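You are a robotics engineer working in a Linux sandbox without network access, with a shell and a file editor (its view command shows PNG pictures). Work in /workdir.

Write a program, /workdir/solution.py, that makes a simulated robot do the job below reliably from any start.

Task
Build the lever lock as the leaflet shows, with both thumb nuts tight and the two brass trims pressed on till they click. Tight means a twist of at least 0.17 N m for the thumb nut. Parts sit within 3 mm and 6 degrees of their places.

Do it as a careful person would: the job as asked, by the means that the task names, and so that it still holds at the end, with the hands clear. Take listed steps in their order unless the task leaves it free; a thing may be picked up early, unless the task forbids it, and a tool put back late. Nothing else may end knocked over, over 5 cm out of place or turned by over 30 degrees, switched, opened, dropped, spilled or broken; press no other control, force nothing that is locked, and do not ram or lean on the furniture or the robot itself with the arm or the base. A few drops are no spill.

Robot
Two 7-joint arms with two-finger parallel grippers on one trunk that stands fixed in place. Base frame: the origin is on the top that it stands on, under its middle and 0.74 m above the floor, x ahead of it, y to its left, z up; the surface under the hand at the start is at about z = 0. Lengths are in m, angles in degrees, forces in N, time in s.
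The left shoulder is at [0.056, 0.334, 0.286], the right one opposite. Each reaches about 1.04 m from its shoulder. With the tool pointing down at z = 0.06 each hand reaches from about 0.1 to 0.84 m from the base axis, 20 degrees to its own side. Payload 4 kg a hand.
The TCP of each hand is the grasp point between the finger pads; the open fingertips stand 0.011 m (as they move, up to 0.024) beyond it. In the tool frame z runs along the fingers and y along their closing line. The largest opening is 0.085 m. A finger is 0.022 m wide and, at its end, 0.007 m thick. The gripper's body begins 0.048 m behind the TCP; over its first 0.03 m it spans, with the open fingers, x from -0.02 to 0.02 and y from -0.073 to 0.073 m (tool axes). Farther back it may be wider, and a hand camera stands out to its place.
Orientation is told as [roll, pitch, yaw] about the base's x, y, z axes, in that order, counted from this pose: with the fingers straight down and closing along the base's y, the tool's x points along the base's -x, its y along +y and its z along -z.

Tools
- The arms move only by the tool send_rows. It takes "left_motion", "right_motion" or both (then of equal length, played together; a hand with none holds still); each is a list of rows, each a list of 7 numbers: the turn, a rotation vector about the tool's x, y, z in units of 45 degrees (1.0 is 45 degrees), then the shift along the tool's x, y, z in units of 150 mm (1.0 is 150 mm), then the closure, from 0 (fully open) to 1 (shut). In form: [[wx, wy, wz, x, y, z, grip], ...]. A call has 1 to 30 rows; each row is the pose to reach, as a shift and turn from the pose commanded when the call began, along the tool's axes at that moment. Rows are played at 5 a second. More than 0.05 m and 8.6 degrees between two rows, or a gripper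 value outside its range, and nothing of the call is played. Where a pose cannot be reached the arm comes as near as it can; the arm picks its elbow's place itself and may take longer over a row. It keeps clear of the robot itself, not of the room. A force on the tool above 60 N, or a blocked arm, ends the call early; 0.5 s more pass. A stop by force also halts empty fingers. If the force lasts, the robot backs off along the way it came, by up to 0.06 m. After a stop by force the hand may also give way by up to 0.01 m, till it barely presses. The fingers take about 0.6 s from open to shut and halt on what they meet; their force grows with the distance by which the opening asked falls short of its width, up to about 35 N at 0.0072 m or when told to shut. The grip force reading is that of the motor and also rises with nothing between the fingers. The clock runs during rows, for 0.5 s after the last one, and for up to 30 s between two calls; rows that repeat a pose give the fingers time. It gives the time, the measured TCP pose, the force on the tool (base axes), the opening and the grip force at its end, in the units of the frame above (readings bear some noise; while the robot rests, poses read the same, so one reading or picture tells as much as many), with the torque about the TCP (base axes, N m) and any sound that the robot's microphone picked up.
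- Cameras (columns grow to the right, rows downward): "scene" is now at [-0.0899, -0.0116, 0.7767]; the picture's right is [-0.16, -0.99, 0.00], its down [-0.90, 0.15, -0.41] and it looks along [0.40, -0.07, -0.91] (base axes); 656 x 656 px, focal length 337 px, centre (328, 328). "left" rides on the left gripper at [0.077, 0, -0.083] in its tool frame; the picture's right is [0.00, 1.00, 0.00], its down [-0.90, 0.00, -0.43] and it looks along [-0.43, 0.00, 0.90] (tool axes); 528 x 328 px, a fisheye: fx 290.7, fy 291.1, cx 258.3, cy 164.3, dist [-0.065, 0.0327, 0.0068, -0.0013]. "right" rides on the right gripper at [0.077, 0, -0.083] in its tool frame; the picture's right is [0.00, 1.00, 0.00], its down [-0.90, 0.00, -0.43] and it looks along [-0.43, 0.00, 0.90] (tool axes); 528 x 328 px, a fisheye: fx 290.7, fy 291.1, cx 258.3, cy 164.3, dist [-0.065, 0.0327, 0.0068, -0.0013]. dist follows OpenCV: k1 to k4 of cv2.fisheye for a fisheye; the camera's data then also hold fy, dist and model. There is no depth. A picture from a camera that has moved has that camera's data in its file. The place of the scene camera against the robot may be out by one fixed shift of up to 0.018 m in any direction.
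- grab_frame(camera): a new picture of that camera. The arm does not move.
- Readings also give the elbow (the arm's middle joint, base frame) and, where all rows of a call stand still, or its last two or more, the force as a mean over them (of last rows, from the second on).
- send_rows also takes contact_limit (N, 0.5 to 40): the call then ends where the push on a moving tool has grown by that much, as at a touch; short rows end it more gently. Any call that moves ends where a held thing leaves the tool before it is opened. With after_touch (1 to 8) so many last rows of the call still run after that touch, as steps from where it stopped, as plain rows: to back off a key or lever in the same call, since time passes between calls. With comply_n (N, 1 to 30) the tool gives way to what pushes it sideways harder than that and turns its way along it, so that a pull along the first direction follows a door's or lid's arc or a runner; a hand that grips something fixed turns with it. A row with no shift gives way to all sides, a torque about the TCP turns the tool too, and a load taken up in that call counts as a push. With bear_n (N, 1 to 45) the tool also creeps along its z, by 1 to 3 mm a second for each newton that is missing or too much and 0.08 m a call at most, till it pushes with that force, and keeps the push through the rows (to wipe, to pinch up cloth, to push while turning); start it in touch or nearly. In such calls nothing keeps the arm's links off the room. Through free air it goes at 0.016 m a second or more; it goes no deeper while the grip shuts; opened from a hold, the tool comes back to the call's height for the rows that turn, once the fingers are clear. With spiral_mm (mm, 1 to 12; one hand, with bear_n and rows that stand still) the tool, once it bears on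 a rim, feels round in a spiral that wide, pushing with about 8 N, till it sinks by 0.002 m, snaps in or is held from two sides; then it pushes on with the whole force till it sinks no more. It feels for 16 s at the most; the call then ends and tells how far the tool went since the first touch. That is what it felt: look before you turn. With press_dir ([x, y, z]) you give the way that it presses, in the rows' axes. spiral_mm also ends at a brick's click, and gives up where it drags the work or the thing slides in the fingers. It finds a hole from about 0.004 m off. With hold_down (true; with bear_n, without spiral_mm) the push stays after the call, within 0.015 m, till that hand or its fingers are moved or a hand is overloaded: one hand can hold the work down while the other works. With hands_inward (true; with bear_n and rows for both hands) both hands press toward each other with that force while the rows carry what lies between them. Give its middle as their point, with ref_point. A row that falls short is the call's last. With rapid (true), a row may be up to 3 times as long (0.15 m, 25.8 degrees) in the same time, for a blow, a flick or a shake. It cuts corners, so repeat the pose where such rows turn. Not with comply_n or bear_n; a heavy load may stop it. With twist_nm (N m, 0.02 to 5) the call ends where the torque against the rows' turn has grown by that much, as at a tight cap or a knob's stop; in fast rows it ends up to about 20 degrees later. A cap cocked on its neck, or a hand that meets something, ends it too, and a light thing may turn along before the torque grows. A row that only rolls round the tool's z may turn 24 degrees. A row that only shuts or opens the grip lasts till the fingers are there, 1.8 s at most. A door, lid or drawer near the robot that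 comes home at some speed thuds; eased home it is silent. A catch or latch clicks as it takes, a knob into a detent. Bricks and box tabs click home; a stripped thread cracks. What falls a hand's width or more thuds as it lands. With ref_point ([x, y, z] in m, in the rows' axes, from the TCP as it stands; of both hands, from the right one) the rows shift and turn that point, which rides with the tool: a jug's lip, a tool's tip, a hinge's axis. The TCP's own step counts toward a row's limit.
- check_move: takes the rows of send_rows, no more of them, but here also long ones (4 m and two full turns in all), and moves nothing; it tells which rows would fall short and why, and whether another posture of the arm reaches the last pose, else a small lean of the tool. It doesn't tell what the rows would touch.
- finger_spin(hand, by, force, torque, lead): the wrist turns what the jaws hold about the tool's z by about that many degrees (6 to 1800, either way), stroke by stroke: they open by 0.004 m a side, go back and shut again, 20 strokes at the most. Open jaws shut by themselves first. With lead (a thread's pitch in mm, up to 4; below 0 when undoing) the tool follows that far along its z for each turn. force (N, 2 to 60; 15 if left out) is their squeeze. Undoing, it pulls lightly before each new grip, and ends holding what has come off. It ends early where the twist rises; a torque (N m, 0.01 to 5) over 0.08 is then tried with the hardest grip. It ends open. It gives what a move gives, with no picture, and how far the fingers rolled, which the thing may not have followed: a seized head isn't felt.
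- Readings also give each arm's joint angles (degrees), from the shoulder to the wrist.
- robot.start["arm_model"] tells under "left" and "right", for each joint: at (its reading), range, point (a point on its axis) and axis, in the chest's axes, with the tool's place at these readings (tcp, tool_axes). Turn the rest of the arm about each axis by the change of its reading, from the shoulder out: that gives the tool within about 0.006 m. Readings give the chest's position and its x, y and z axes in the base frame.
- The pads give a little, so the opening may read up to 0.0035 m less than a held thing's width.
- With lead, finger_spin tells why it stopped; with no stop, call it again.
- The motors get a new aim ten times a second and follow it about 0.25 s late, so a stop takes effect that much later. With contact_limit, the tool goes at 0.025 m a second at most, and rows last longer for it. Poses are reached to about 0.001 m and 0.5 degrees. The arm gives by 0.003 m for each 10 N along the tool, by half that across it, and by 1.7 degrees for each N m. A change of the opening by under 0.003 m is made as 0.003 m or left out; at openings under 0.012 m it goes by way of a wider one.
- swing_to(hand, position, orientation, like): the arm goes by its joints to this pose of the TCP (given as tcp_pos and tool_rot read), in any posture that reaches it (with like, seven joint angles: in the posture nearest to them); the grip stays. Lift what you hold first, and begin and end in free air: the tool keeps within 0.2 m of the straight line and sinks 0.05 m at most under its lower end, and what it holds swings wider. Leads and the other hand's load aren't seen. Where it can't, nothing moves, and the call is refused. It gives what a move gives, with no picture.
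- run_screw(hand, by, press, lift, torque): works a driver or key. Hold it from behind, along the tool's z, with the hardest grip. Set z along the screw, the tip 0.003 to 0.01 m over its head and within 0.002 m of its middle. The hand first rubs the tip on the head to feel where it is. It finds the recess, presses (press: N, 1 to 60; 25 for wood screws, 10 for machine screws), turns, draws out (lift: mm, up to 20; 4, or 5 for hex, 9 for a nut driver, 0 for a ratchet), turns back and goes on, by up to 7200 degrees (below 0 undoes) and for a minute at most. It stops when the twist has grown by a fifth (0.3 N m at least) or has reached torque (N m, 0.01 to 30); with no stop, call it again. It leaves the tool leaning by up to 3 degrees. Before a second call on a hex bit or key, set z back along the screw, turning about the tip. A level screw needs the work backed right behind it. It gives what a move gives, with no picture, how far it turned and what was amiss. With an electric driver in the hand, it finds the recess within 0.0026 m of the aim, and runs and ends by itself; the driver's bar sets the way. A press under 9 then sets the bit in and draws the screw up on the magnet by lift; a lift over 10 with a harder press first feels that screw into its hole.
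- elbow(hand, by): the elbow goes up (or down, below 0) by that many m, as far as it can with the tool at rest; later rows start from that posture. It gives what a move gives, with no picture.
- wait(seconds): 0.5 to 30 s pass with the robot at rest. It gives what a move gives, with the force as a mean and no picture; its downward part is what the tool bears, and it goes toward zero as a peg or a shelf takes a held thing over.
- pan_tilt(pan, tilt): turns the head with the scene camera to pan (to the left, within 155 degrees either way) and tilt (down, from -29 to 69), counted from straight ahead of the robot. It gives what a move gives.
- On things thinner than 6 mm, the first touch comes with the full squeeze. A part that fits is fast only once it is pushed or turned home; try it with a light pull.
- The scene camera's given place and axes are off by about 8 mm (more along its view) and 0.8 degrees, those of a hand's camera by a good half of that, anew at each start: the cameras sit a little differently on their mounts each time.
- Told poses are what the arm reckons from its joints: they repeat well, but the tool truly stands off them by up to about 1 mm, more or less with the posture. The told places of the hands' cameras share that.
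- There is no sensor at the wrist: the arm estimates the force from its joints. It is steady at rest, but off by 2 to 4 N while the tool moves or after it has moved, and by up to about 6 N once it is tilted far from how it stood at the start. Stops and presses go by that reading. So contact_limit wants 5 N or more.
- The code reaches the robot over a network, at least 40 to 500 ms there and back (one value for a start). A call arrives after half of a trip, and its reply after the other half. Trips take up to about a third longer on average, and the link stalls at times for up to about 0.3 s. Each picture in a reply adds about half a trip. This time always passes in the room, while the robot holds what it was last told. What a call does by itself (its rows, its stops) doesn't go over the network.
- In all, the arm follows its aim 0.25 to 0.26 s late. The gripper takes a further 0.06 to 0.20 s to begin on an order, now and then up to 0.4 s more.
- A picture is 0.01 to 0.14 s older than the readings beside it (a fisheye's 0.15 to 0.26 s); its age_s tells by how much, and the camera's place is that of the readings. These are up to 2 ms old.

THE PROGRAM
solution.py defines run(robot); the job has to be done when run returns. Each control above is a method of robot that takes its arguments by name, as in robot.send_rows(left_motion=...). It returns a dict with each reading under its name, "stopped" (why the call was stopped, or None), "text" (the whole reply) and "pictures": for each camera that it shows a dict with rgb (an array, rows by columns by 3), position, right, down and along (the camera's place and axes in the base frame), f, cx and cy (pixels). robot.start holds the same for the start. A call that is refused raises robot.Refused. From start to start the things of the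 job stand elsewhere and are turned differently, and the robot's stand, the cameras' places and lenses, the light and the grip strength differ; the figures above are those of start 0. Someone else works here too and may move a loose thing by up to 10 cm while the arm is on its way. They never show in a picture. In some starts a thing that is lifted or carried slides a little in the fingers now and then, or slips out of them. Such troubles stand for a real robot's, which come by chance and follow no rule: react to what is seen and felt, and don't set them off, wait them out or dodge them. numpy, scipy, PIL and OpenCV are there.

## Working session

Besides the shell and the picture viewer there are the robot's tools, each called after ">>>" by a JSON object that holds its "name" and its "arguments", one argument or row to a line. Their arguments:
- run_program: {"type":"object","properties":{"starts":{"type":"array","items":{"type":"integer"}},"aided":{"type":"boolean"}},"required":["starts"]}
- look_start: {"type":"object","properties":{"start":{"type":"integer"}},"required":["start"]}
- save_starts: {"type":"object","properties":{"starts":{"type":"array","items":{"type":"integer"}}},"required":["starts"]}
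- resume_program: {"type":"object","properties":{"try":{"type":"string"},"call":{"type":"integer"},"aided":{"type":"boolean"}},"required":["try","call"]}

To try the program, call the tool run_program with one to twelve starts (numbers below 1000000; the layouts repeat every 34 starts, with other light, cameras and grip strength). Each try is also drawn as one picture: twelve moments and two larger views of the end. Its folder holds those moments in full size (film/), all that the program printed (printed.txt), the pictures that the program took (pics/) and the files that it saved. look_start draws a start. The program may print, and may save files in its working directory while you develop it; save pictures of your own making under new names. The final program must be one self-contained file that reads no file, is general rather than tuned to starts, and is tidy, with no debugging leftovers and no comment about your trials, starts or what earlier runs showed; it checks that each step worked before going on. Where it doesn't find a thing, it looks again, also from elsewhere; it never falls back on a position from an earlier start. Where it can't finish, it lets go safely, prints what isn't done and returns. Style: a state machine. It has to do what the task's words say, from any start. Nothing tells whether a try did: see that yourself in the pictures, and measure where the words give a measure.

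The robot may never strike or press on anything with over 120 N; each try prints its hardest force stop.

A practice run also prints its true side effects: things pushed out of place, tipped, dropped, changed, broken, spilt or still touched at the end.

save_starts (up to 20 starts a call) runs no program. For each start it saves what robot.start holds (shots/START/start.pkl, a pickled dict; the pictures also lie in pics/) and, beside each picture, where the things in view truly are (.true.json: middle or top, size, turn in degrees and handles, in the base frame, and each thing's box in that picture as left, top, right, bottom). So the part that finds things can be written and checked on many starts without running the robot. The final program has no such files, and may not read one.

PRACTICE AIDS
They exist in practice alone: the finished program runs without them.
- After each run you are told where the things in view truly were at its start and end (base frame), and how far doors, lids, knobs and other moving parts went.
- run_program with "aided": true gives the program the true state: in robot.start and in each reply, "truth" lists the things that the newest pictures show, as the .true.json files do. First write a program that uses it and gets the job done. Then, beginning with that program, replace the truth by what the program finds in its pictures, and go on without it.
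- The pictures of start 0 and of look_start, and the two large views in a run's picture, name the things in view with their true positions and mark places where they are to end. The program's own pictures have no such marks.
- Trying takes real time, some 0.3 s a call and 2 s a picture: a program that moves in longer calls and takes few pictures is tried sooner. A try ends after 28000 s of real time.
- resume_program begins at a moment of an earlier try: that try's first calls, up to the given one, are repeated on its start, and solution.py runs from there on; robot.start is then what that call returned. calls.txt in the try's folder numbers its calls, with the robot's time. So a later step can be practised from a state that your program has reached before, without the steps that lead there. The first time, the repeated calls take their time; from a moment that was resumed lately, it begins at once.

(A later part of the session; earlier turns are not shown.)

```bash
cd /workdir && cat src/25_parts.py src/30_pictures.py src/40_finding.py
```

```text
# ----------------------------------------------------------------------------------------------
# The kit's parts, each in axes of its own with z up as it sits in the lock
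# ----------------------------------------------------------------------------------------------

class Kind:
    """A kind of part.

    `grips` are (point on the pads, closing direction, width, cost); `twins` are the turns that leave
    the part looking the same; `rests` are its attitudes on the bench, the usual one first."""

    def __init__(self, name, colour, shape, grips, turns=1, flip=None, rests=()):
        self.name, self.colour, self.shape, self.grips, self.turns = name, colour, shape, grips, turns
        self.middle = (shape.points.min(0) + shape.points.max(0)) / 2
        self.radius = float(length(shape.points - self.middle).max())
        self.twins = [turn(z=360 / turns * k) for k in range(turns)]
        if flip:
            over = shift(z=self.middle[2]) @ turn(*flip) @ shift(z=-self.middle[2])
            self.twins += [over @ twin for twin in self.twins]
        self.rests = [self.resting(attitude) for attitude in (np.eye(4), *rests)]

    def resting(self, attitude):
        """The pose in this attitude with the middle over the origin and the lowest point at z = 0."""
        x, y, _ = apply(attitude, self.middle)
        return shift(-x, -y, -apply(attitude, self.shape.points)[:, 2].min()) @ attitude


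def pinches(x, y, heights, yaw, width, cost=0.0):
    """Grips at one place; each one higher up holds less of the part and costs more."""
    way = apply(turn(z=yaw), [1, 0, 0])
    return [(np.array([x, y, z], float), way, width, cost + 0.6 * k) for k, z in enumerate(heights)]


def lever(name, notch, gate):
    outline = np.r_[[(-50.9, 12.9), (-50.9, -12.9), (-25, -12.9), (-19, notch), (-9, notch), (-3.5, -12.9), (0, -12.9)],
                    arc(0, 0, 12, -70, 70), [(0, 12.9)]]
    window = [(-40, -4.3), (-32, -4.3), (-32, gate - 2), (-25, gate - 2), (-25, -4.3), (-17, -4.3),
              (-17, 4.3), (-25, 4.3), (-25, gate + 2), (-32, gate + 2), (-32, 4.3), (-40, 4.3)]
    shape = Shape(prism(outline, 0, LEVER), disc(0, 0, 3.95, 0, LEVER, hole=True), prism(window, 0, LEVER, hole=True))
    return Kind(f"{name} lever", name, shape, pinches(-36, 0, (2, 3.5), 90, 26), rests=[turn(x=180)])


LEVER = 4.0
ROUND = 24
ON_SIDE = [turn(x=90), turn(x=-90)]
LEVERS = [lever("red", -11.2, 1.4), lever("blue", -8.1, -2.05), lever("yellow", -10.1, 0.4),
          lever("green", -11.8, 2.25), lever("purple", -8.8, -0.75)]
SPRING = Kind(
    "spring", "coil", Shape(disc(0, 0, 6.4, -16, 16), pose=shift(z=6.4) @ turn(y=90)),
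    [grip for x in (0, 4, -4, 7, -7) for grip in pinches(x, 0, (6, 7.5), 90, 13, abs(x) / 8)] + pinches(0, 0, (6, 8), 0, 32, 3),
    turns=2)
LATCH = Kind(
    "latch bolt", "brass",
    Shape(prism([(-63.4, 9.9), (-51.1, -9.9), (-30.4, -9.9), (-30.4, 9.9)], 0, 17.9),
          block(-30.4, 53.9, -3.9, 3.9, 0, 15.8), block(53.9, 61.9, -17.7, 9.8, 0, 15.8)),
    [grip for x in (-6, 8, 22) for grip in pinches(x, 0, (7, 10, 13), 90, 8, abs(x + 4) / 20)], rests=[turn(x=180)])
SNIB = Kind(
    "snib", "orange",
    Shape(block(-16.8, -2.7, -8.9, 8.9, 0, 20), block(-2.7, 2.7, -5, 5, 0, 20), block(2.7, 11.1, -10.8, 10.8, 0, 20)),
    pinches(-2.85, 0, (9, 12, 15), 0, 28) + pinches(6, 0, (9, 12, 15), 90, 21.6, 3), flip=(180, 0, 0), rests=ON_SIDE)
FOLLOWER = Kind(
    "follower", "black",
    Shape(disc(0, 0, 10.9, 0, 22), block(-4.5, 4.5, -4.5, 4.5, 0, 22, hole=True),
          prism(apply(turn(z=114), np.c_[rectangle(10.3, 31, -3.45, 3.45), np.zeros(4)])[:, :2], 6.4, 16.2)),
    [grip for yaw in (24, 4, 44, -16, 64) for grip in pinches(0, 0, (11, 14, 17), yaw, 21.8, abs(yaw - 24) / 40)],
    rests=[turn(x=180)])
DEAD_BOLT = Kind(
    "dead bolt", "steel",
    Shape(block(-87, -54, -13.9, 13.9, 0, 17.6), block(-54, 12.2, -12, 12, 0, 3.8), disc(0, 0, 3.85, 0, 3.8, hole=True),
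          block(-37.9, -33.2, -2.8, 2.8, 3.8, 24.8)),
    pinches(-56, 0, (8, 11, 14), 90, 28) + pinches(-54, 0, (8, 11, 14), 90, 28, 0.5) + pinches(-85, 0, (8, 11, 14), 90, 28, 2))
SLEEVE = Kind(
    "sleeve", "white", Shape(*ring(0, 0, 3.5, 7.15, 0, 24.7)), pinches(0, 0, (13, 16, 19, 21), 90, 14.3),
    turns=ROUND, flip=(180, 0, 0), rests=[turn(y=90)])
BARREL = Kind(
    "key barrel", "brass",
    Shape(prism(np.r_[arc(0, 0, 8.9, -75.4, 255.4), arc(0, 0, 4, 235.8, -55.8)], 0, 22)),
    [grip for yaw in (0, 20, -20, 40, -40) for grip in pinches(0, 0, (11, 14, 17), yaw, 17.8, abs(yaw) / 40)],
    flip=(0, 180, 0))
COVER = Kind(
    "clear plate", "clear",
    Shape(block(-79.4, 79.4, -59.4, 59.4, 0, PLATE), block(-76.4, 76.4, -56.4, 56.4, PLATE - 0.01, PLATE, hole=True),
          block(-36, 5.2, 5.2, 19, PLATE, 16.5), *ring(*SPINDLE, 17.4, 19.7, PLATE, 4.5),
          prism(arc(-22, -38.1, 14.5, radius_y=19.55), PLATE, 4.5),
          prism(arc(-22, -38.1, 12.55, radius_y=17.6), PLATE, 4.5, hole=True),
          disc(*SPINDLE, 6.85, PLATE - 0.01, PLATE, hole=True),
          *(disc(x, y, 3.46, PLATE - 0.01, PLATE, hole=True) for x, y in STUDS), spacing=2),
    pinches(-6, 12.1, (9.5, 11.5, 13), 90, 13.8) + pinches(-15.4, 12.1, (9.5, 11.5, 13), 0, 41.2, 2))
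NUT = Kind(
    "thumb nut", "brass", Shape(disc(0, 0, 9, 0, 3), disc(0, 0, 11.6, 3, 13), disc(0, 0, 3.2, 0, 13, hole=True)),
    pinches(0, 0, (6.5, 8.5, 10), 90, 23.4), turns=ROUND)
ROUND_TRIM = Kind(
    "round trim", "brass", Shape(*ring(0, 0, 6.8, 16.4, 0, 7.7)), pinches(0, 0, (5.5, 6.5, 7.5), 90, 33), turns=ROUND)
OVAL_TRIM = Kind(
    "oval trim", "brass",
    Shape(prism(arc(0, -4.05, 12, radius_y=17), 0, 7.7), prism(keyhole(4.45, 2.8, 13.9), 0, 7.7, hole=True)),
    pinches(0, -4.05, (5.5, 6.5, 7.5), 0, 24) + pinches(0, -4.05, (5.5, 6.5, 7.5), 90, 34, 3))
KEY = Kind(
    "key", "steel",
    Shape(prism(arc(0, 59.1, 15.8, radius_y=12.7), -2.4, 2.4), prism(arc(0, 61.7, 8, radius_y=5.7), -2.4, 2.4, hole=True),
          block(-3.2, 3.2, 0, 46.6, -2.2, 2.2), block(-13, -3.2, 1, 21, -1.8, 1.8), pose=turn(z=90) @ turn(x=90)),
    pinches(0, 0, (53, 56), 0, 4.8))
KNOB = Kind(
    "knob", "white",
    Shape(block(-3.5, 3.5, -3.5, 3.5, 0, 34.6),
          lathe(0, 0, [(10, 34.6), (10, 37.5), (6.3, 39), (6.3, 46.8), (13.5, 49.8), (17.2, 53.8), (18.1, 58.8),
                       (17, 63.8), (14, 66.8), (9, 68)])),
    [grip for yaw in range(0, 90, 15) for grip in pinches(0, 0, (55, 57), yaw, 36, min(yaw, 90 - yaw) / 90)],
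    turns=4, rests=[turn(y=76), turn(y=180)])

BOARD = 8.0
LEVER_BOARD = Shape(block(-137, 137, -50, 50, 0, BOARD),
                    *(block(x - 28, x + 28, y - 8, y + 8, BOARD, 16) for x, y in
                      ((-94, -28), (0, -28), (94, -28), (-94, 28), (0, 28))),
                    *(disc(x, y, 1.8, BOARD, 14) for x in (82, 106) for y in (20, 36)), spacing=4)
KEY_BOARD = Shape(block(-30, 91, -83, 28, 0, BOARD), block(-14, 14, -17.5, 14.5, BOARD, 33),
                  block(47, 75, -14, 14, BOARD, 33), block(57, 65, -4, 4, BOARD, 33, hole=True),
                  disc(0, -61, 2.8, BOARD, 18), disc(61, -61, 2.8, BOARD, 18), spacing=2.5)


# ----------------------------------------------------------------------------------------------
# Pictures, and fitting shapes to their edges
# ----------------------------------------------------------------------------------------------

GAMMA = 2.2

# For each colour: the hue's middle and half-width, then where saturation and brightness fade in and out.
COLOURS = {
    "brass": (47, 13, (0.06, 0.12, 2, 3), (25, 50, 300, 301)),
    "orange": (11, 11, (0.25, 0.38, 2, 3), (70, 110, 300, 301)),
    "red": (1, 12, (0.5, 0.65, 2, 3), (50, 80, 300, 301)),
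    "blue": (212, 14, (0.55, 0.72, 2, 3), (70, 100, 300, 301)),
    "yellow": (47, 11, (0.45, 0.65, 2, 3), (70, 110, 300, 301)),
    "green": (145, 22, (0.4, 0.6, 2, 3), (45, 70, 300, 301)),
    "purple": (280, 25, (0.3, 0.5, 2, 3), (45, 70, 300, 301)),
    "white": (0, 360, (-1, 0, 0.11, 0.2), (70, 120, 300, 301)),
    "steel": (0, 360, (-1, 0, 0.13, 0.24), (50, 90, 300, 301)),
    "black": (0, 360, (-1, 0, 2, 3), (-1, 0, 45, 75)),
    "coil": (0, 360, (-1, 0, 0.17, 0.32), (30, 60, 300, 301)),
}


class Picture:
    """One frame with its camera; `pose` is the camera's place as far as it is known."""

    def __init__(self, data, camera, tool=None, opening=WIDE):
        self.camera, self.tool, self.opening = camera, tool, opening
        self.fingers = [] if tool is None else [(FINGER, pose) for pose in finger_poses(tool, opening)]
        self.rgb = np.asarray(data["rgb"])
        self.image = self.rgb.astype(np.float32)
        self.focal = np.array([data["f"], data.get("fy", data["f"])], float)
        self.centre = np.array([data["cx"], data["cy"]], float)
        self.fisheye = np.array(data["dist"], float) if data.get("model") == "fisheye" else None
        axes = np.array([data["right"], data["down"], data["along"]], float).T
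        self.told = shift(*np.array(data["position"], float) * 1000)
        self.told[:3, :3] = Rotation.from_matrix(axes).as_matrix()
        self.pose = self.told.copy()
        self.balls, self.tints = NO_LOAD, {}

    @property
    def eye(self):
        return self.pose[:3, 3]

    def _bend(self, angle):
        k, square = self.fisheye, angle * angle
        return 1 + square * (k[0] + square * (k[1] + square * (k[2] + square * k[3])))

    def pixels(self, local):
        """Pixels of points given in the camera's axes."""
        if self.fisheye is None:
            return local[..., :2] / np.maximum(local[..., 2:], 1e-3) * self.focal + self.centre
        off = length(local[..., :2]) + 1e-9
        angle = np.minimum(np.arctan2(off, local[..., 2]), 1.5)
        return local[..., :2] * (angle * self._bend(angle) / off)[..., None] * self.focal + self.centre

    def project(self, points):
        return self.pixels(apply(inverse(self.pose), points))

    def inside(self, pixels, border=2):
        size = np.array(self.rgb.shape[1::-1])
        return np.all((pixels >= border) & (pixels <= size - 1 - border), -1)

    def sample(self, pixels):
        flat = pixels.reshape(-1, pixels.shape[-2], 2).astype(np.float32)
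        colours = cv2.remap(self.image, flat, None, cv2.INTER_LINEAR, borderMode=cv2.BORDER_REPLICATE)
        return colours.reshape(*pixels.shape[:-1], 3)

    def visible(self, shape, pose, others=()):
        """Indices of the shape's edge points in plain sight, and which of them are outlines."""
        index, outline = shape.visible(apply(inverse(pose), self.eye))
        shown = self.shows(apply(pose, shape.points[index]), others)
        return index[shown], outline[shown]

    def shows(self, points, others=()):
        """Which points are in the picture and hidden neither by the fingers nor by the other shapes."""
        shown = self.inside(self.project(points), 3)
        for other, place in (*self.fingers, *others):
            back = inverse(place)
            shown[shown] = ~other.hides(apply(back, points[shown]), apply(back, self.eye))
        return shown

    def normals(self, points, tangents):
        pixels = self.project(points)
        along = unit(self.project(points + 0.1 * tangents) - pixels)
        return pixels, np.c_[along[:, 1], -along[:, 0]]

    def edges_near(self, pixels, normals, reach):
        """For each pixel, the signed distance to the likeliest edge across it, and its strength."""
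        half = int(2 * (2 * reach + 1.5))
        steps = np.arange(-half, half + 1) / 2
        line = pixels[:, None] + normals[:, None] * steps[:, None]
        side = np.c_[-normals[:, 1], normals[:, 0]][:, None]
        colours = (self.sample(line) + self.sample(line + side) + self.sample(line - side)) / 3
        light = 255 * (colours / 255) ** GAMMA
        slope = light[:, 2:] - light[:, :-2] + 0.5 * np.pad(light[:, 4:] - light[:, :-4], ((0, 0), (1, 1), (0, 0)))
        strength = length(slope) / 2
        before, here, after = strength[:, :-2], strength[:, 1:-1], strength[:, 2:]
        level = colours[:, 2:-2].max(2) + 10
        plain = here * np.sqrt(128 / (level + 20)) / (GAMMA * (level / 255) ** (GAMMA - 1))
        steps = steps[2:-2]
        worth = np.where((here >= before) & (here > after), plain, 0) * np.exp(-0.5 * (steps / reach) ** 2)
        pick = np.arange(len(pixels)), worth.argmax(1)
        a, b, c = before[pick], here[pick], after[pick]
        offset = steps[pick[1]] + 0.25 * (a - c) / np.minimum(a - 2 * b + c, -1e-6)
        return offset, np.where(worth[pick] > 0, plain[pick], 0)

    def edge_field(self):
        """Each pixel's edge direction as a doubled angle, of length 0 (flat) to 1 (a clear edge)."""
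        smooth = cv2.GaussianBlur(self.image, (0, 0), 0.6)
        gx, gy = (cv2.Sobel(smooth, cv2.CV_32F, *order, scale=0.125) for order in ((1, 0), (0, 1)))
        xx, yy, xy = (gx * gx).sum(2), (gy * gy).sum(2), (gx * gy).sum(2)
        faint = 0.3 * (smooth.max(2) + 30)
        return np.dstack([xx - yy, 2 * xy]) / (xx + yy + faint)[..., None]

    def tint(self, colour):
        """For each pixel, from 0 to 1, how well it fits the colour; the coil is told by its glitter too."""
        if colour not in self.tints:
            smooth = cv2.GaussianBlur(self.image, (0, 0), 2.0 if colour == "coil" else 0.7)
            hue, saturation, value = cv2.split(cv2.cvtColor(smooth, cv2.COLOR_RGB2HSV))
            middle, width, vivid, bright = COLOURS[colour]
            tint = np.clip(0.5 + (width - np.abs(wrap(hue - middle))) / 5, 0, 1)
            tint *= np.interp(saturation, vivid, (0, 1, 1, 0)) * np.interp(value, bright, (0, 1, 1, 0))
            if colour == "coil":
                glitter = cv2.GaussianBlur(np.abs(self.image - smooth).mean(2), (0, 0), 1.5) / (value + 30)
                tint *= np.interp(glitter, (0.03, 0.08), (0, 1))
            self.tints[colour] = tint.astype(np.float32)
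        return self.tints[colour]

    def levelled(self, grain):
        """The picture as a camera at the same place would take it looking straight down, at `grain` mm a pixel."""
        half = int(420 / grain)
        level = Picture({"rgb": np.zeros((2 * half, 2 * half, 3), np.uint8), "f": self.eye[2] / grain, "cx": half, "cy": half,
                         "right": (1, 0, 0), "down": (0, -1, 0), "along": -UP, "position": self.eye / 1000}, self.camera)
        pixels = self.project(level.on_plane(np.dstack(np.mgrid[:2 * half, :2 * half][::-1]).astype(float), 0))
        level.image = self.sample(pixels)
        level.edge_field *= self.inside(pixels, 4)[..., None]
        return level

    def silhouette(self, shape, pose, corner=(0, 0), size=None):
        """A mask of the shape, in the whole picture or in a window of it."""
        mask = np.zeros(self.rgb.shape[:2] if size is None else size[::-1], np.uint8)
        for rings, hole in shape.solids:
            rings = np.round((self.project(apply(pose @ inverse(shape.drawn), rings)) - corner) * 16).astype(np.int32)
            if hole:
                cv2.fillPoly(mask, [rings[-1]], 0, shift=4)
                continue
            ahead = np.roll(rings, -1, 1)
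            for polygon in (*rings, *np.stack([rings[:-1], ahead[:-1], ahead[1:], rings[1:]], 2).reshape(-1, 4, 2)):
                cv2.fillPoly(mask, [polygon], 1, shift=4)
        return mask

    def on_plane(self, pixels, z):
        """Where the rays through these pixels meet the level plane at height z."""
        rays = np.concatenate([(pixels - self.centre) / self.focal, np.ones_like(pixels[..., :1])], -1)
        if self.fisheye is not None:
            angle = bent = length(rays[..., :2]) + 1e-9
            for _ in range(6):
                angle = bent / self._bend(angle)
            rays[..., 2] = bent / np.tan(angle)
        rays = rays @ self.pose[:3, :3].T
        return self.eye + rays * ((z - self.eye[2]) / np.minimum(rays[..., 2], -1e-3))[..., None]


def edge_equations(picture, shape, pose, frame, index, reach):
    """Normal equations for the small motion, in `frame`, that lays the shape's edges on the picture's."""
    points = apply(pose, shape.points[index])
    pixels, normals = picture.normals(points, shape.tangents[index] @ pose[:3, :3].T)
    offset, strength = picture.edges_near(pixels, normals, reach)
    weight = np.clip(strength / 15, 0, 1) ** 2 / (1 + (offset / (0.4 * reach)) ** 2) ** 2
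    pull = np.sum((picture.project(points + 0.01 * frame[:3, :3].T[:, None]) - pixels) * normals, 2).T / 0.01
    slopes = np.c_[pull, np.radians(np.cross(apply(inverse(frame), points), pull))]
    weight *= min(1.0, 150 / len(index)) / (0.5 * reach) ** 2
    return slopes.T @ (slopes * weight[:, None]), slopes.T @ (weight * offset)


def fit(pictures, shape, pose, spread, frame=None, others=(), reaches=(3, 2, 1.4, 1, 1)):
    """Fits the pose to the pictures' edges; it may stray by about `spread` along and round the axes of `frame`."""
    frame = shift(*pose[:3, 3]) if frame is None else frame
    prior = np.diag(1 / np.maximum(spread, 1e-3) ** 2)
    held, total = inverse(frame) @ pose, np.zeros(6)
    for count, reach in enumerate(reaches):
        if count % 3 == 0:
            shown = [picture.visible(shape, pose, others)[0] for picture in pictures]
        matrix, pull = prior.copy(), -prior @ total
        for picture, index in zip(pictures, shown):
            if len(index) > 5:
                more, harder = edge_equations(picture, shape, pose, frame @ shift(*total[:3]), index, reach)
                matrix, pull = matrix + more, pull + harder
        total += np.linalg.solve(matrix, pull)
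        pose = frame @ nudge(total) @ held
    return pose


def agreement(picture, shape, pose, others=()):
    """The share of the shape's visible edges that the picture bears out; 0 if too few are in sight."""
    index, outline = picture.visible(shape, pose, others)
    if len(index) < 12:
        return 0.0
    pixels, normals = picture.normals(apply(pose, shape.points[index]), shape.tangents[index] @ pose[:3, :3].T)
    offset, strength = picture.edges_near(pixels, normals, 1.0)
    good = np.clip(strength / 12, 0, 1) * np.exp(-0.5 * (offset / 0.7) ** 2)
    return float(np.average(good, weights=np.where(outline, 1.0, 0.4)))


def match(picture, shape, poses, radius, tint=None):
    """Slides the shape in each pose over the picture, by up to `radius` mm; gives scores and poses, best first.

    `tint` tells for each pixel, from 0 to 1, how well it fits the shape's colour."""
    layers = picture.edge_field if tint is None else np.dstack([picture.edge_field, tint])
    found = []
    for pose in poses:
        eye = apply(inverse(pose), picture.eye)
        index, outline = shape.visible(eye)
        pixels, normals = picture.normals(apply(pose, shape.points[index]), shape.tangents[index] @ pose[:3, :3].T)
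        middle = apply(pose, shape.points.mean(0))
        scale = picture.focal[0] / length(middle - picture.eye)
        slide, rim = int(radius * scale) + 1, max(2, int(2.5 * scale))
        corner = np.floor(pixels.min(0)).astype(int) - rim - 1
        size = np.ceil(pixels.max(0)).astype(int) - corner + rim + 2
        if size.max() > 2 * layers.shape[1]:
            continue
        weights = np.where(outline, 1.0, 0.4)
        doubled = np.c_[normals[:, 0] ** 2 - normals[:, 1] ** 2, 2 * normals[:, 0] * normals[:, 1]]
        template = np.zeros((size[1], size[0], layers.shape[2]), np.float32)
        cells = np.round(pixels - corner).astype(int)
        np.add.at(template[..., :2], (cells[:, 1], cells[:, 0]), doubled * (weights / weights.sum())[:, None])
        if tint is not None:
            body = picture.silhouette(shape, pose, corner, size)
            around = cv2.dilate(body, np.ones((2 * rim + 1, 2 * rim + 1), np.uint8)) - body
            template[..., 2] = 0.7 * body / body.sum() - 0.5 * around / around.sum()
        origin = np.float32([[1, 0, slide - corner[0]], [0, 1, slide - corner[1]]])
        window = cv2.warpAffine(layers, origin, tuple(map(int, size + 2 * slide)), flags=cv2.INTER_NEAREST)
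        _, score, _, best = cv2.minMaxLoc(cv2.matchTemplate(window, template, cv2.TM_CCORR))
        moved = picture.on_plane(picture.project(middle) + best - slide, middle[2])
        found.append((score, shift(*(moved - middle)) @ pose))
    return sorted(found, key=lambda item: -item[0])


def measure_mount(frames, guess=None):
    """The hand camera's place in the tool's axes, from frames that show the wide open pads; and the fit's worth."""
    pictures = [Picture(frame, "hand") for frame in frames]
    camera = DOWN @ CAMERA_MOUNT
    for picture in pictures:
        picture.pose = camera
    if guess is None:
        grid = itertools.product((-6, -2, 2, 6), (-6, -2, 2, 6), range(-15, 16, 2))
        starts = [tool for _, tool in match(pictures[0], PADS, [shift(*camera[:3, :3] @ p) @ DOWN for p in grid], 3)[:5]]
    else:
        starts = [camera @ inverse(guess)]
    fits = []
    for tool in starts:
        roots = [(PAD_ROOTS, tool)]
        tool = fit(pictures, PADS, tool, [5, 5, 5, 1, 1, 1], others=roots, reaches=(3, 2, 2, 1.4, 1, 1, 1, 1, 1))
        fits.append((np.mean([agreement(picture, PADS, tool, roots) for picture in pictures]), tool))
    worth, tool = max(fits, key=lambda item: item[0])
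    return inverse(tool) @ camera, worth


# ----------------------------------------------------------------------------------------------
# Finding the case
# ----------------------------------------------------------------------------------------------

def case_guesses(picture):
    """Poses at which the picture may show the case, the likeliest first."""
    tiles = np.array(list(itertools.product(range(-100, 900, 130), range(-900, 950, 130), [0])), float)
    tiles = tiles[picture.inside(picture.project(tiles), 10)]
    found = [match(picture, CASE_OUTLINE, [planar(*tile, yaw) for yaw in range(0, 180, 6)], 75)[0] for tile in tiles]
    guesses = []
    for _, pose in sorted(found, key=lambda item: -item[0])[:5]:
        for flip in (0, 180):
            near = match(picture, CASE, [pose @ turn(z=flip + yaw) for yaw in (-3, 0, 3)], 12)[0][1]
            near = fit([picture], CASE, near, [10, 10, 3, 0, 0, 10])
            guesses.append((agreement(picture, CASE, near) + 0.15 * paper_behind(picture, near), near))
    return sorted(guesses, key=lambda item: -item[0])


def paper_behind(picture, case):
    """How bright the picture is where the leaflet stands behind a case in this pose, from 0 to 1."""
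    x, z = np.meshgrid(np.linspace(-180, 180, 19), np.linspace(10, 150, 8))
    pixels = picture.project(apply(case, np.dstack([x, LEAFLET_FOOT + z * np.tan(LEAFLET_SLOPE), z])))
    return float(np.median(picture.sample(pixels).min(2))) / 255
```

```bash
cd /workdir && cat src/50_limb.py src/60_arm.py src/65_views.py
```

```text
# ----------------------------------------------------------------------------------------------
# The arms' kinematics, and routes that keep clear of the workplace and the robot
# ----------------------------------------------------------------------------------------------

class Trouble(Exception):
    """A step did not go as planned."""


class NoWay(Trouble):
    """No safe motion was found; nothing has been touched."""


def tool_at(point, yaw, lean=0.0):
    """A tool pose that points down; a positive lean tips the wrist toward the hand's camera."""
    return planar(*point, yaw) @ turn(y=-lean) @ DOWN


def between(start, end, share):
    pose = start @ turn(*rotation_vector(inverse(start) @ end) * share)
    pose[:3, 3] = start[:3, 3] + (end[:3, 3] - start[:3, 3]) * share
    return pose


def zyz(rotation, flipped):
    """Three angles about z, y and z again; `flipped` picks the set whose middle angle is negative."""
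    r, sign = rotation, -1 if flipped else 1
    return np.degrees([np.arctan2(sign * r[1, 2], sign * r[0, 2]), sign * np.arccos(np.clip(r[2, 2], -1, 1)),
                       np.arctan2(sign * r[2, 1], -sign * r[2, 0])])


class Limb:
    """One arm's joints, from the model that the robot tells."""

    def __init__(self, model, chest):
        self.points, self.axes = (np.array(model["point"]) + chest) * 1000, unit(np.array(model["axis"]))
        self.at, self.limit = np.array(model["at"]), np.array(model["range"])[:, 1]
        self.tool = shift(*(np.array(model["tcp"]) + chest) * 1000)
        self.tool[:3, :3] = Rotation.from_matrix(np.array(model["tool_axes"]).T).as_matrix()
        sign = -np.sign(self.axes[0, 2])
        self.signs = np.array([-sign, 1, sign, 1, sign, 1, sign])
        self.shoulder = np.r_[self.points[0, :2], self.points[1, 2]]
        self.upper = abs((self.points[3] - self.points[1]) @ self.axes[2])
        self.fore = abs((self.points[5] - self.points[3]) @ self.axes[4])
        self.hand = abs((self.tool[:3, 3] - self.points[5]) @ self.axes[6])

    def frames(self, joints):
        """Each joint's point and axis, and the tool's pose."""
        motion, points, axes = np.eye(4), [], []
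        for point, axis, angle in zip(self.points, self.axes, joints - self.at):
            points.append(apply(motion, point))
            axes.append(motion[:3, :3] @ axis)
            step = turn(*axis * angle)
            step[:3, 3] = point - step[:3, :3] @ point
            motion = motion @ step
        return np.array(points), np.array(axes), motion @ self.tool

    def bearing(self, point):
        return float(np.degrees(np.arctan2(*(point[:2] - self.shoulder[:2])[::-1])))

    def bend(self, tool):
        """The elbow's angle for this tool pose; 0 or 180 where it is out of reach."""
        span = length(tool[:3, 3] - self.hand * tool[:3, 2] - self.shoulder)
        cosine = (span ** 2 - self.upper ** 2 - self.fore ** 2) / (2 * self.upper * self.fore)
        return float(np.degrees(np.arccos(np.clip(cosine, -1, 1))))

    def sketch(self, tool, swivel=0.0, flipped=False):
        """Rough joint angles for the pose, with the elbow swung aside by `swivel` from straight up."""
        bend = self.bend(tool)
        way = unit(tool[:3, 3] - self.hand * tool[:3, 2] - self.shoulder)
        up = turn(*way * swivel)[:3, :3] @ unit(UP - way * way[2])
        rise = np.arctan2(self.fore * np.sin(np.radians(bend)), self.upper + self.fore * np.cos(np.radians(bend)))
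        z, y = np.cos(rise) * way + np.sin(rise) * up, np.cross(up, way)
        upper = np.c_[np.cross(y, z), y, z]
        shoulder = min(zyz(upper, False), zyz(upper, True), key=lambda angles: abs(angles[2]))
        wrist = zyz((upper @ turn(y=bend)[:3, :3]).T @ (tool @ turn(z=180))[:3, :3], flipped)
        return np.r_[shoulder, bend, wrist] * self.signs

    def solve(self, joints, tool):
        """The joint angles next to the given ones that reach the pose."""
        for _ in range(3):
            points, axes, now = self.frames(joints)
            slopes = np.r_[np.radians(np.cross(axes, now[:3, 3] - points)).T, 5 * axes.T]
            error = np.r_[tool[:3, 3] - now[:3, 3], 5 * rotation_vector(tool @ inverse(now))]
            joints = joints + slopes.T @ np.linalg.solve(slopes @ slopes.T + 0.01 * np.eye(6), error)
        return joints

    def easy(self, joints):
        """Whether the posture keeps away from the joints' ends and from a straight elbow or wrist."""
        within = np.all(np.abs(joints) <= self.limit - (10, 5, 10, 2.5, 10, 5, 12))
        return bool(within and joints[3] >= 22 and abs(joints[5]) >= 14)


# Balls (x, y, z, radius) round the hand, in the tool's axes; the last three stand for the fingers.
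HAND_BALLS = np.array([(0, 0, -260, 48), (0, 0, -210, 45), (0, 0, -160, 43), (0, 0, -115, 42),
                       (58, 22, -155, 30), (58, -22, -155, 30), (80, 0, -100, 22), (-42, 0, -102, 26),
                       (0, 50, -75, 26), (0, -50, -75, 26), (0, 48, -15, 30), (0, -48, -15, 30), (0, 0, 0, 26)])
TRAVEL_HEIGHT = 110
LEAFLET_FOOT, LEAFLET_SLOPE, LEAFLET_TOP, WALL = 228, np.radians(30), 262, 440


def hand_balls(tool, load=NO_LOAD):
    balls = np.r_[HAND_BALLS, load]
    return np.c_[apply(tool, balls[:, :3]), balls[:, 3]]


def arm_balls(limb, joints, load=NO_LOAD):
    """Balls round the upper arm (the first seven), the forearm (the next five), the hand and its load."""
    points, _, tool = limb.frames(joints)
    return np.r_[np.c_[np.linspace(points[1], points[3], 7), np.full(7, 58)],
                 np.c_[np.linspace(points[3], points[5], 6)[1:], np.full(5, 54)], hand_balls(tool, load)]


def ball_gap(first, second):
    return float((cdist(first[:, :3], second[:, :3]) - first[:, 3:] - second[:, 3]).min())


def raised(tool, load=NO_LOAD, height=TRAVEL_HEIGHT + 4):
    """The pose straight above this one from which hand and load pass over all that lies on the bench."""
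    balls = hand_balls(tool, load)
    return shift(z=max(0.0, height - (balls[:, 2] - balls[:, 3]).min())) @ tool


class Room:
    """What stands round the case (wall, leaflets, the neighbours' kits) and the robot's fixed parts."""

    def __init__(self, case, limbs):
        self.back = inverse(case)
        self.posts = [((0, 0), 32, 900), ((0, 0), 56, 62), *((limb.shoulder[:2], 50, 300) for limb in limbs)]

    def workplace(self, points):
        """Each point's distance from the workplace's fixed things."""
        def corner(*gaps):
            return length(np.maximum(np.stack(gaps, -1), 0)) + np.minimum(np.max(gaps, 0), 0)

        x, y, z = np.moveaxis(apply(self.back, points), -1, 0)
        before = (LEAFLET_FOOT - y) * np.cos(LEAFLET_SLOPE) + z * np.sin(LEAFLET_SLOPE)
        beside = np.min([np.abs(x - 2) - 218, 425 - x, x + 620], 0)
        leaflets = corner(np.maximum(before, z - LEAFLET_TOP), beside)
        return np.min([WALL - y, leaflets, corner(410 - x, z - 50), corner(x + 560, z - 130)], 0)

    def robot(self, points):
        """Each point's distance from the trunk and the arms' feet."""
        return np.min([np.maximum(length(points[..., :2] - place) - radius, points[..., 2] - top)
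                       for place, radius, top in self.posts], 0)

    def in_sight(self, eye, points, balls):
        """Which points are hidden from the eye neither by the room nor by the robot."""
        rays = np.linspace(points, eye, 14)[1:-2]
        gaps = [self.robot(rays), self.workplace(rays), *(length(rays - ball[:3]) - ball[3] for ball in balls)]
        return np.min(gaps, (0, 1)) > 0

    def gap(self, balls):
        """An arm's least distance from the room, the robot's fixed parts and itself."""
        centres, radii = balls[:, :3], balls[:, 3]
        return min((self.workplace(centres) - radii).min(), (self.robot(centres[3:]) - radii[3:]).min(),
                   ball_gap(balls[:5], balls[12:]))

    def stance(self, limb, tools, gap=4.0):
        """Postures along the tool poses, taken one after the other; None if there are no easy, clear ones."""
        for swivel, flipped in itertools.product((0, 12, -12, 25, -25, 40, -40), (False, True)):
            if not all(limb.easy(limb.sketch(tool, swivel, flipped)) for tool in (tools[-1], tools[0])):
                continue
            path = [limb.solve(limb.sketch(tools[0], swivel, flipped), tools[0])]
            for start, end in zip(tools, tools[1:]):
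                path += [limb.solve(path[-1], between(start, end, 0.5))]
                path += [limb.solve(path[-1], end)]
            if all(limb.easy(joints) and self.gap(arm_balls(limb, joints)[:-3]) >= gap for joints in path):
                return path
        return None

    def route(self, limb, start, goal, load=NO_LOAD, other=None):
        """Postures to swing through from start to goal, and the balls swept; None if there is no way."""
        def gap(balls):
            return min(self.gap(balls), np.inf if other is None else ball_gap(balls, other) - 20,
                       (balls[:, 2] - balls[:, 3]).min() - TRAVEL_HEIGHT + 20)

        ends = [gap(arm_balls(limb, joints, load)) - 2 for joints in (start, goal)]
        for stops in sorted(self._detours(limb, start, goal), key=lambda way: np.abs(np.diff(way, axis=0)).max(1).sum()):
            legs = [np.linspace(a, b, int(np.abs(b - a).max() / 5) + 3) for a, b in zip(stops, stops[1:])]
            swept = []
            for joints in np.concatenate(legs):
                swept.append(arm_balls(limb, joints, load))
                nearness = [length(joints - end) / 3 for end in (start, goal)]
                if gap(swept[-1]) < min(15, *np.add(ends, nearness)):
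                    break
            else:
                return [joints for a, b in zip(stops, stops[1:]) for joints in self._hops(limb, a, b)], np.concatenate(swept)
        return None

    @staticmethod
    def tucked(limb, joints, radius, height):
        """The posture with the hand upright at this radius and height, facing the way that these joints do."""
        bearing = np.radians(limb.bearing(limb.frames(joints)[0][5]))
        point = [*limb.shoulder[:2] + radius * np.array([np.cos(bearing), np.sin(bearing)]), height]
        return np.r_[limb.sketch(tool_at(point, 0))[:6], joints[6]]

    def _detours(self, limb, start, goal):
        yield [start, goal]
        radii = [length(limb.frames(joints)[0][5, :2] - limb.shoulder[:2]) for joints in (start, goal)]
        for radius, height in itertools.product((None, 420, 300, 220, 170), (200, 340)):
            a, b = (self.tucked(limb, joints, radius or min(own, 620), height) for joints, own in zip((start, goal), radii))
            yield from ([start, (a + b) / 2, goal], [start, a, goal], [start, b, goal], [start, a, b, goal])

    def _hops(self, limb, start, goal):
        """Splits a swing until the tool keeps near the straight line and hardly tilts in each part."""
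        middle = (start + goal) / 2
        a, b, c = (limb.frames(joints)[2][:3, 3] for joints in (start, middle, goal))
        if length(b - (a + c) / 2) < 120 and b[2] > min(a[2], c[2]) - 25:
            return [goal]
        return self._hops(limb, start, middle) + self._hops(limb, middle, goal)


# ----------------------------------------------------------------------------------------------
# The robot's controls
# ----------------------------------------------------------------------------------------------

class Arm:
    def __init__(self, cell, side):
        self.cell, self.side = cell, side
        self.limb = Limb(cell.reading["arm_model"][side], np.array(cell.reading["chest position"]))
        self.aim, self.asked_opening = self.tool, WIDE
        self.mount, self.frames = CAMERA_MOUNT, []
        self.load = NO_LOAD
        self.lens = self.picture(cell.reading["pictures"][side])

    def read(self, name):
        return np.array(self.cell.reading[f"{self.side}_{name}"], float)

    @property
    def tool(self):
        pose = shift(*self.read("tcp_pos") * 1000)
        pose[:3, :3] = Rotation.from_euler("xyz", self.read("tool_rot"), degrees=True).as_matrix()
        return pose @ DOWN

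    @property
    def opening(self):
        return float(self.read("width")) * 1000

    @property
    def joints(self):
        return self.read("joint angles")

    @property
    def balls(self):
        return arm_balls(self.limb, self.joints, self.load)

    def play(self, poses, opening=None, **options):
        """Plays one row for each pose; tells why the call was stopped, if it was."""
        if opening is not None:
            self.asked_opening = opening
        closure = float(np.clip(1 - self.asked_opening / WIDE, 0, 1))
        steps = [inverse(self.aim) @ pose for pose in poses]
        rows = [[*(rotation_vector(step) / 45).tolist(), *(step[:3, 3] / 150).tolist(), closure] for step in steps]
        reply = self.cell.call("send_rows", **{f"{self.side}_motion": rows}, **options)
        astray = length(self.tool[:3, 3] - poses[-1][:3, 3]) > 15 or {"bear_n", "comply_n"} & set(options)
        self.aim = self.tool if reply["stopped"] or astray else poses[-1]
        return reply["stopped"]

    def move(self, target, opening=None, step=45.0, rest=0, **options):
        """Goes straight to the target, `step` mm a row."""
        start, change = self.aim, inverse(self.aim) @ target
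        count = int(max(length(change[:3, 3]) / step, length(rotation_vector(change)) / 8)) + 1
        poses = [between(start, target, (row + 1) / count) for row in range(count)] + [target] * rest
        for first in range(0, len(poses), 30):
            stopped = self.play(poses[first:first + 30], opening, **options)
            if stopped:
                return stopped
        return None

    def swing(self, joints, tool=None):
        tool = self.limb.frames(joints)[2] if tool is None else tool
        angles = Rotation.from_matrix((tool @ DOWN)[:3, :3]).as_euler("xyz", degrees=True)
        reply = self.cell.call("swing_to", hand=self.side, position=(tool[:3, 3] / 1000).tolist(),
                               orientation=angles.tolist(), like=joints.tolist())
        self.aim = self.tool if reply["stopped"] else tool
        if reply["stopped"]:
            raise Trouble(f"the {self.side} arm was stopped on its way: {reply['stopped']}")

    def rise(self):
        above = raised(self.aim, self.load)
        if above[2, 3] > self.aim[2, 3] + 3:
            self.move(above, step=25)

    def picture(self, frame):
        """The frame as a picture from this hand; the first ones with open fingers also place the camera."""
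        if self.opening > WIDE - 0.6 and len(self.frames) < 8:
            mount, worth = measure_mount([*self.frames, frame], self.mount if self.frames else None)
            if worth > 0.62:
                self.mount, self.frames = mount, [*self.frames, frame]
        picture = Picture(frame, self.side, self.tool, self.opening)
        picture.pose = self.tool @ self.mount
        return picture

    def look(self):
        time.sleep(0.3)
        return self.picture(self.cell.call("grab_frame", camera=self.side)["pictures"][self.side])


class Cell:
    """The robot with both arms, in its room."""

    def __init__(self, robot):
        self.robot, self.reading = robot, robot.start
        self.arms = [Arm(self, side) for side in ("left", "right")]
        self.room = None

    def call(self, name, **arguments):
        try:
            reply = getattr(self.robot, name)(**arguments)
        except self.robot.Refused as refusal:
            raise NoWay(f"{name} was refused: {refusal}") from None
        if "left_tcp_pos" in reply:
            self.reading = reply
        return reply

    def other(self, arm):
        return self.arms[arm is self.arms[0]]

    def travel(self, arm, tools):
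        """Takes the hand to the first pose, in a posture from which it can go straight on to the others."""
        path = self.room.stance(arm.limb, tools)
        if path is None:
            raise NoWay(f"the {arm.side} hand does not reach there")
        arm.rise()
        route = self.room.route(arm.limb, arm.joints, path[0], arm.load)
        if route is None:
            raise NoWay(f"the {arm.side} hand finds no way there")
        stops, swept = route
        self.make_way(self.other(arm), np.concatenate([swept, *(arm_balls(arm.limb, joints) for joints in path)]))
        for joints in stops[:-1]:
            arm.swing(joints)
        arm.swing(stops[-1], tools[0])

    def make_way(self, arm, swept):
        """Parks the arm clear of the swept balls, if it is among them."""
        if ball_gap(arm.balls, swept) > 35:
            return
        arm.rise()
        spots = []
        for bearing, radius, height in itertools.product(range(-160, 161, 16), (200, 300, 420), (340, 460)):
            joints = self.room.tucked(arm.limb, np.r_[bearing, 20, 0, 90, 0, 70, arm.joints[6]], radius, height)
            balls = arm_balls(arm.limb, joints, arm.load)
            gap = ball_gap(balls, swept)
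            if gap > 35 and self.room.gap(balls) > 20:
                spots.append((np.abs(joints - arm.joints).max() - 0.4 * min(gap, 250), joints))
        for _, joints in sorted(spots, key=lambda spot: spot[0])[:20]:
            route = self.room.route(arm.limb, arm.joints, joints, arm.load, self.other(arm).balls)
            if route:
                for stop in route[0]:
                    arm.swing(stop)
                return
        raise NoWay(f"the {arm.side} arm cannot make way")


# ----------------------------------------------------------------------------------------------
# Choosing views of the bench
# ----------------------------------------------------------------------------------------------

class Lookout:
    SIGHT = 450

    def __init__(self, cell):
        self.cell, self.clear = cell, {}
        for arm in cell.arms:
            lens = arm.lens
            hidden = np.max([lens.silhouette(*finger) for finger in lens.fingers], 0)
            self.clear[arm] = cv2.erode(1 - hidden, np.ones((25, 25), np.uint8), borderValue=0).astype(bool)

    def framed(self, arm, tool, spots):
        """Which spots lie near enough, well inside the picture and beside the fingers."""
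        local, clear = apply(inverse(tool @ arm.mount), spots), self.clear[arm]
        pixels = np.clip(arm.lens.pixels(local).astype(int), 0, np.array(clear.shape[::-1]) - 1)
        return clear[pixels[:, 1], pixels[:, 0]] & (length(local) < self.SIGHT)

    def shown(self, arm, tool, joints, spots):
        """Which of those are hidden neither by the robot nor by a leaflet."""
        shown = self.framed(arm, tool, spots)
        balls = np.r_[arm_balls(arm.limb, joints)[:12], self.cell.other(arm).balls]
        shown[shown] = self.cell.room.in_sight((tool @ arm.mount)[:3, 3], spots[shown], balls)
        return shown

    def views(self, spots, height, avoid=()):
        """Arms and tool poses that show the most spots for the least travel, best first."""
        cells = np.unique(np.round(spots[:, :2] / 90), axis=0) * 90
        options = []
        for arm, place, yaw, lean in itertools.product(self.cell.arms, cells, range(0, 360, 30), (-15, 10)):
            ahead = 77 - (height + 83) * np.tan(np.radians(15 + lean))
            tool = tool_at(apply(planar(*place, height, yaw), [ahead, 0, 0]), yaw, lean)
            joints = arm.limb.sketch(tool)
            eye = (tool @ arm.mount)[:3, 3]
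            if 22 < joints[3] < 142 and all(length(eye - other) > 70 for other in avoid):
                cost = 1 + np.abs(joints - arm.joints).max() / 120 + 0.2 * (lean > 0)
                options.append((-self.framed(arm, tool, spots).sum() / cost, len(options), cost, arm, tool))
        heapq.heapify(options)
        while options and options[0][0] < 0:
            _, index, cost, arm, tool = heapq.heappop(options)
            if cost is None:
                yield arm, tool
                continue
            path = self.cell.room.stance(arm.limb, [tool], gap=20)
            if path:
                crowded = ball_gap(arm_balls(arm.limb, path[0]), self.cell.other(arm).balls) < 35
                count = (self.framed(arm, tool, spots) if crowded else self.shown(arm, tool, path[0], spots)).sum()
                heapq.heappush(options, (-count / (cost + crowded), index, None, arm, tool))

    def look(self, spots, height, avoid=()):
        """Takes the best picture of the spots that can be had; gives it with the spots that it shows."""
        for arm, tool in itertools.islice(self.views(spots, height, avoid), 12):
            try:
                self.cell.travel(arm, [tool])
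            except NoWay:
                continue
            return arm.look(), self.shown(arm, arm.tool, arm.joints, spots)
        raise NoWay("no camera gets a view of that place")
```

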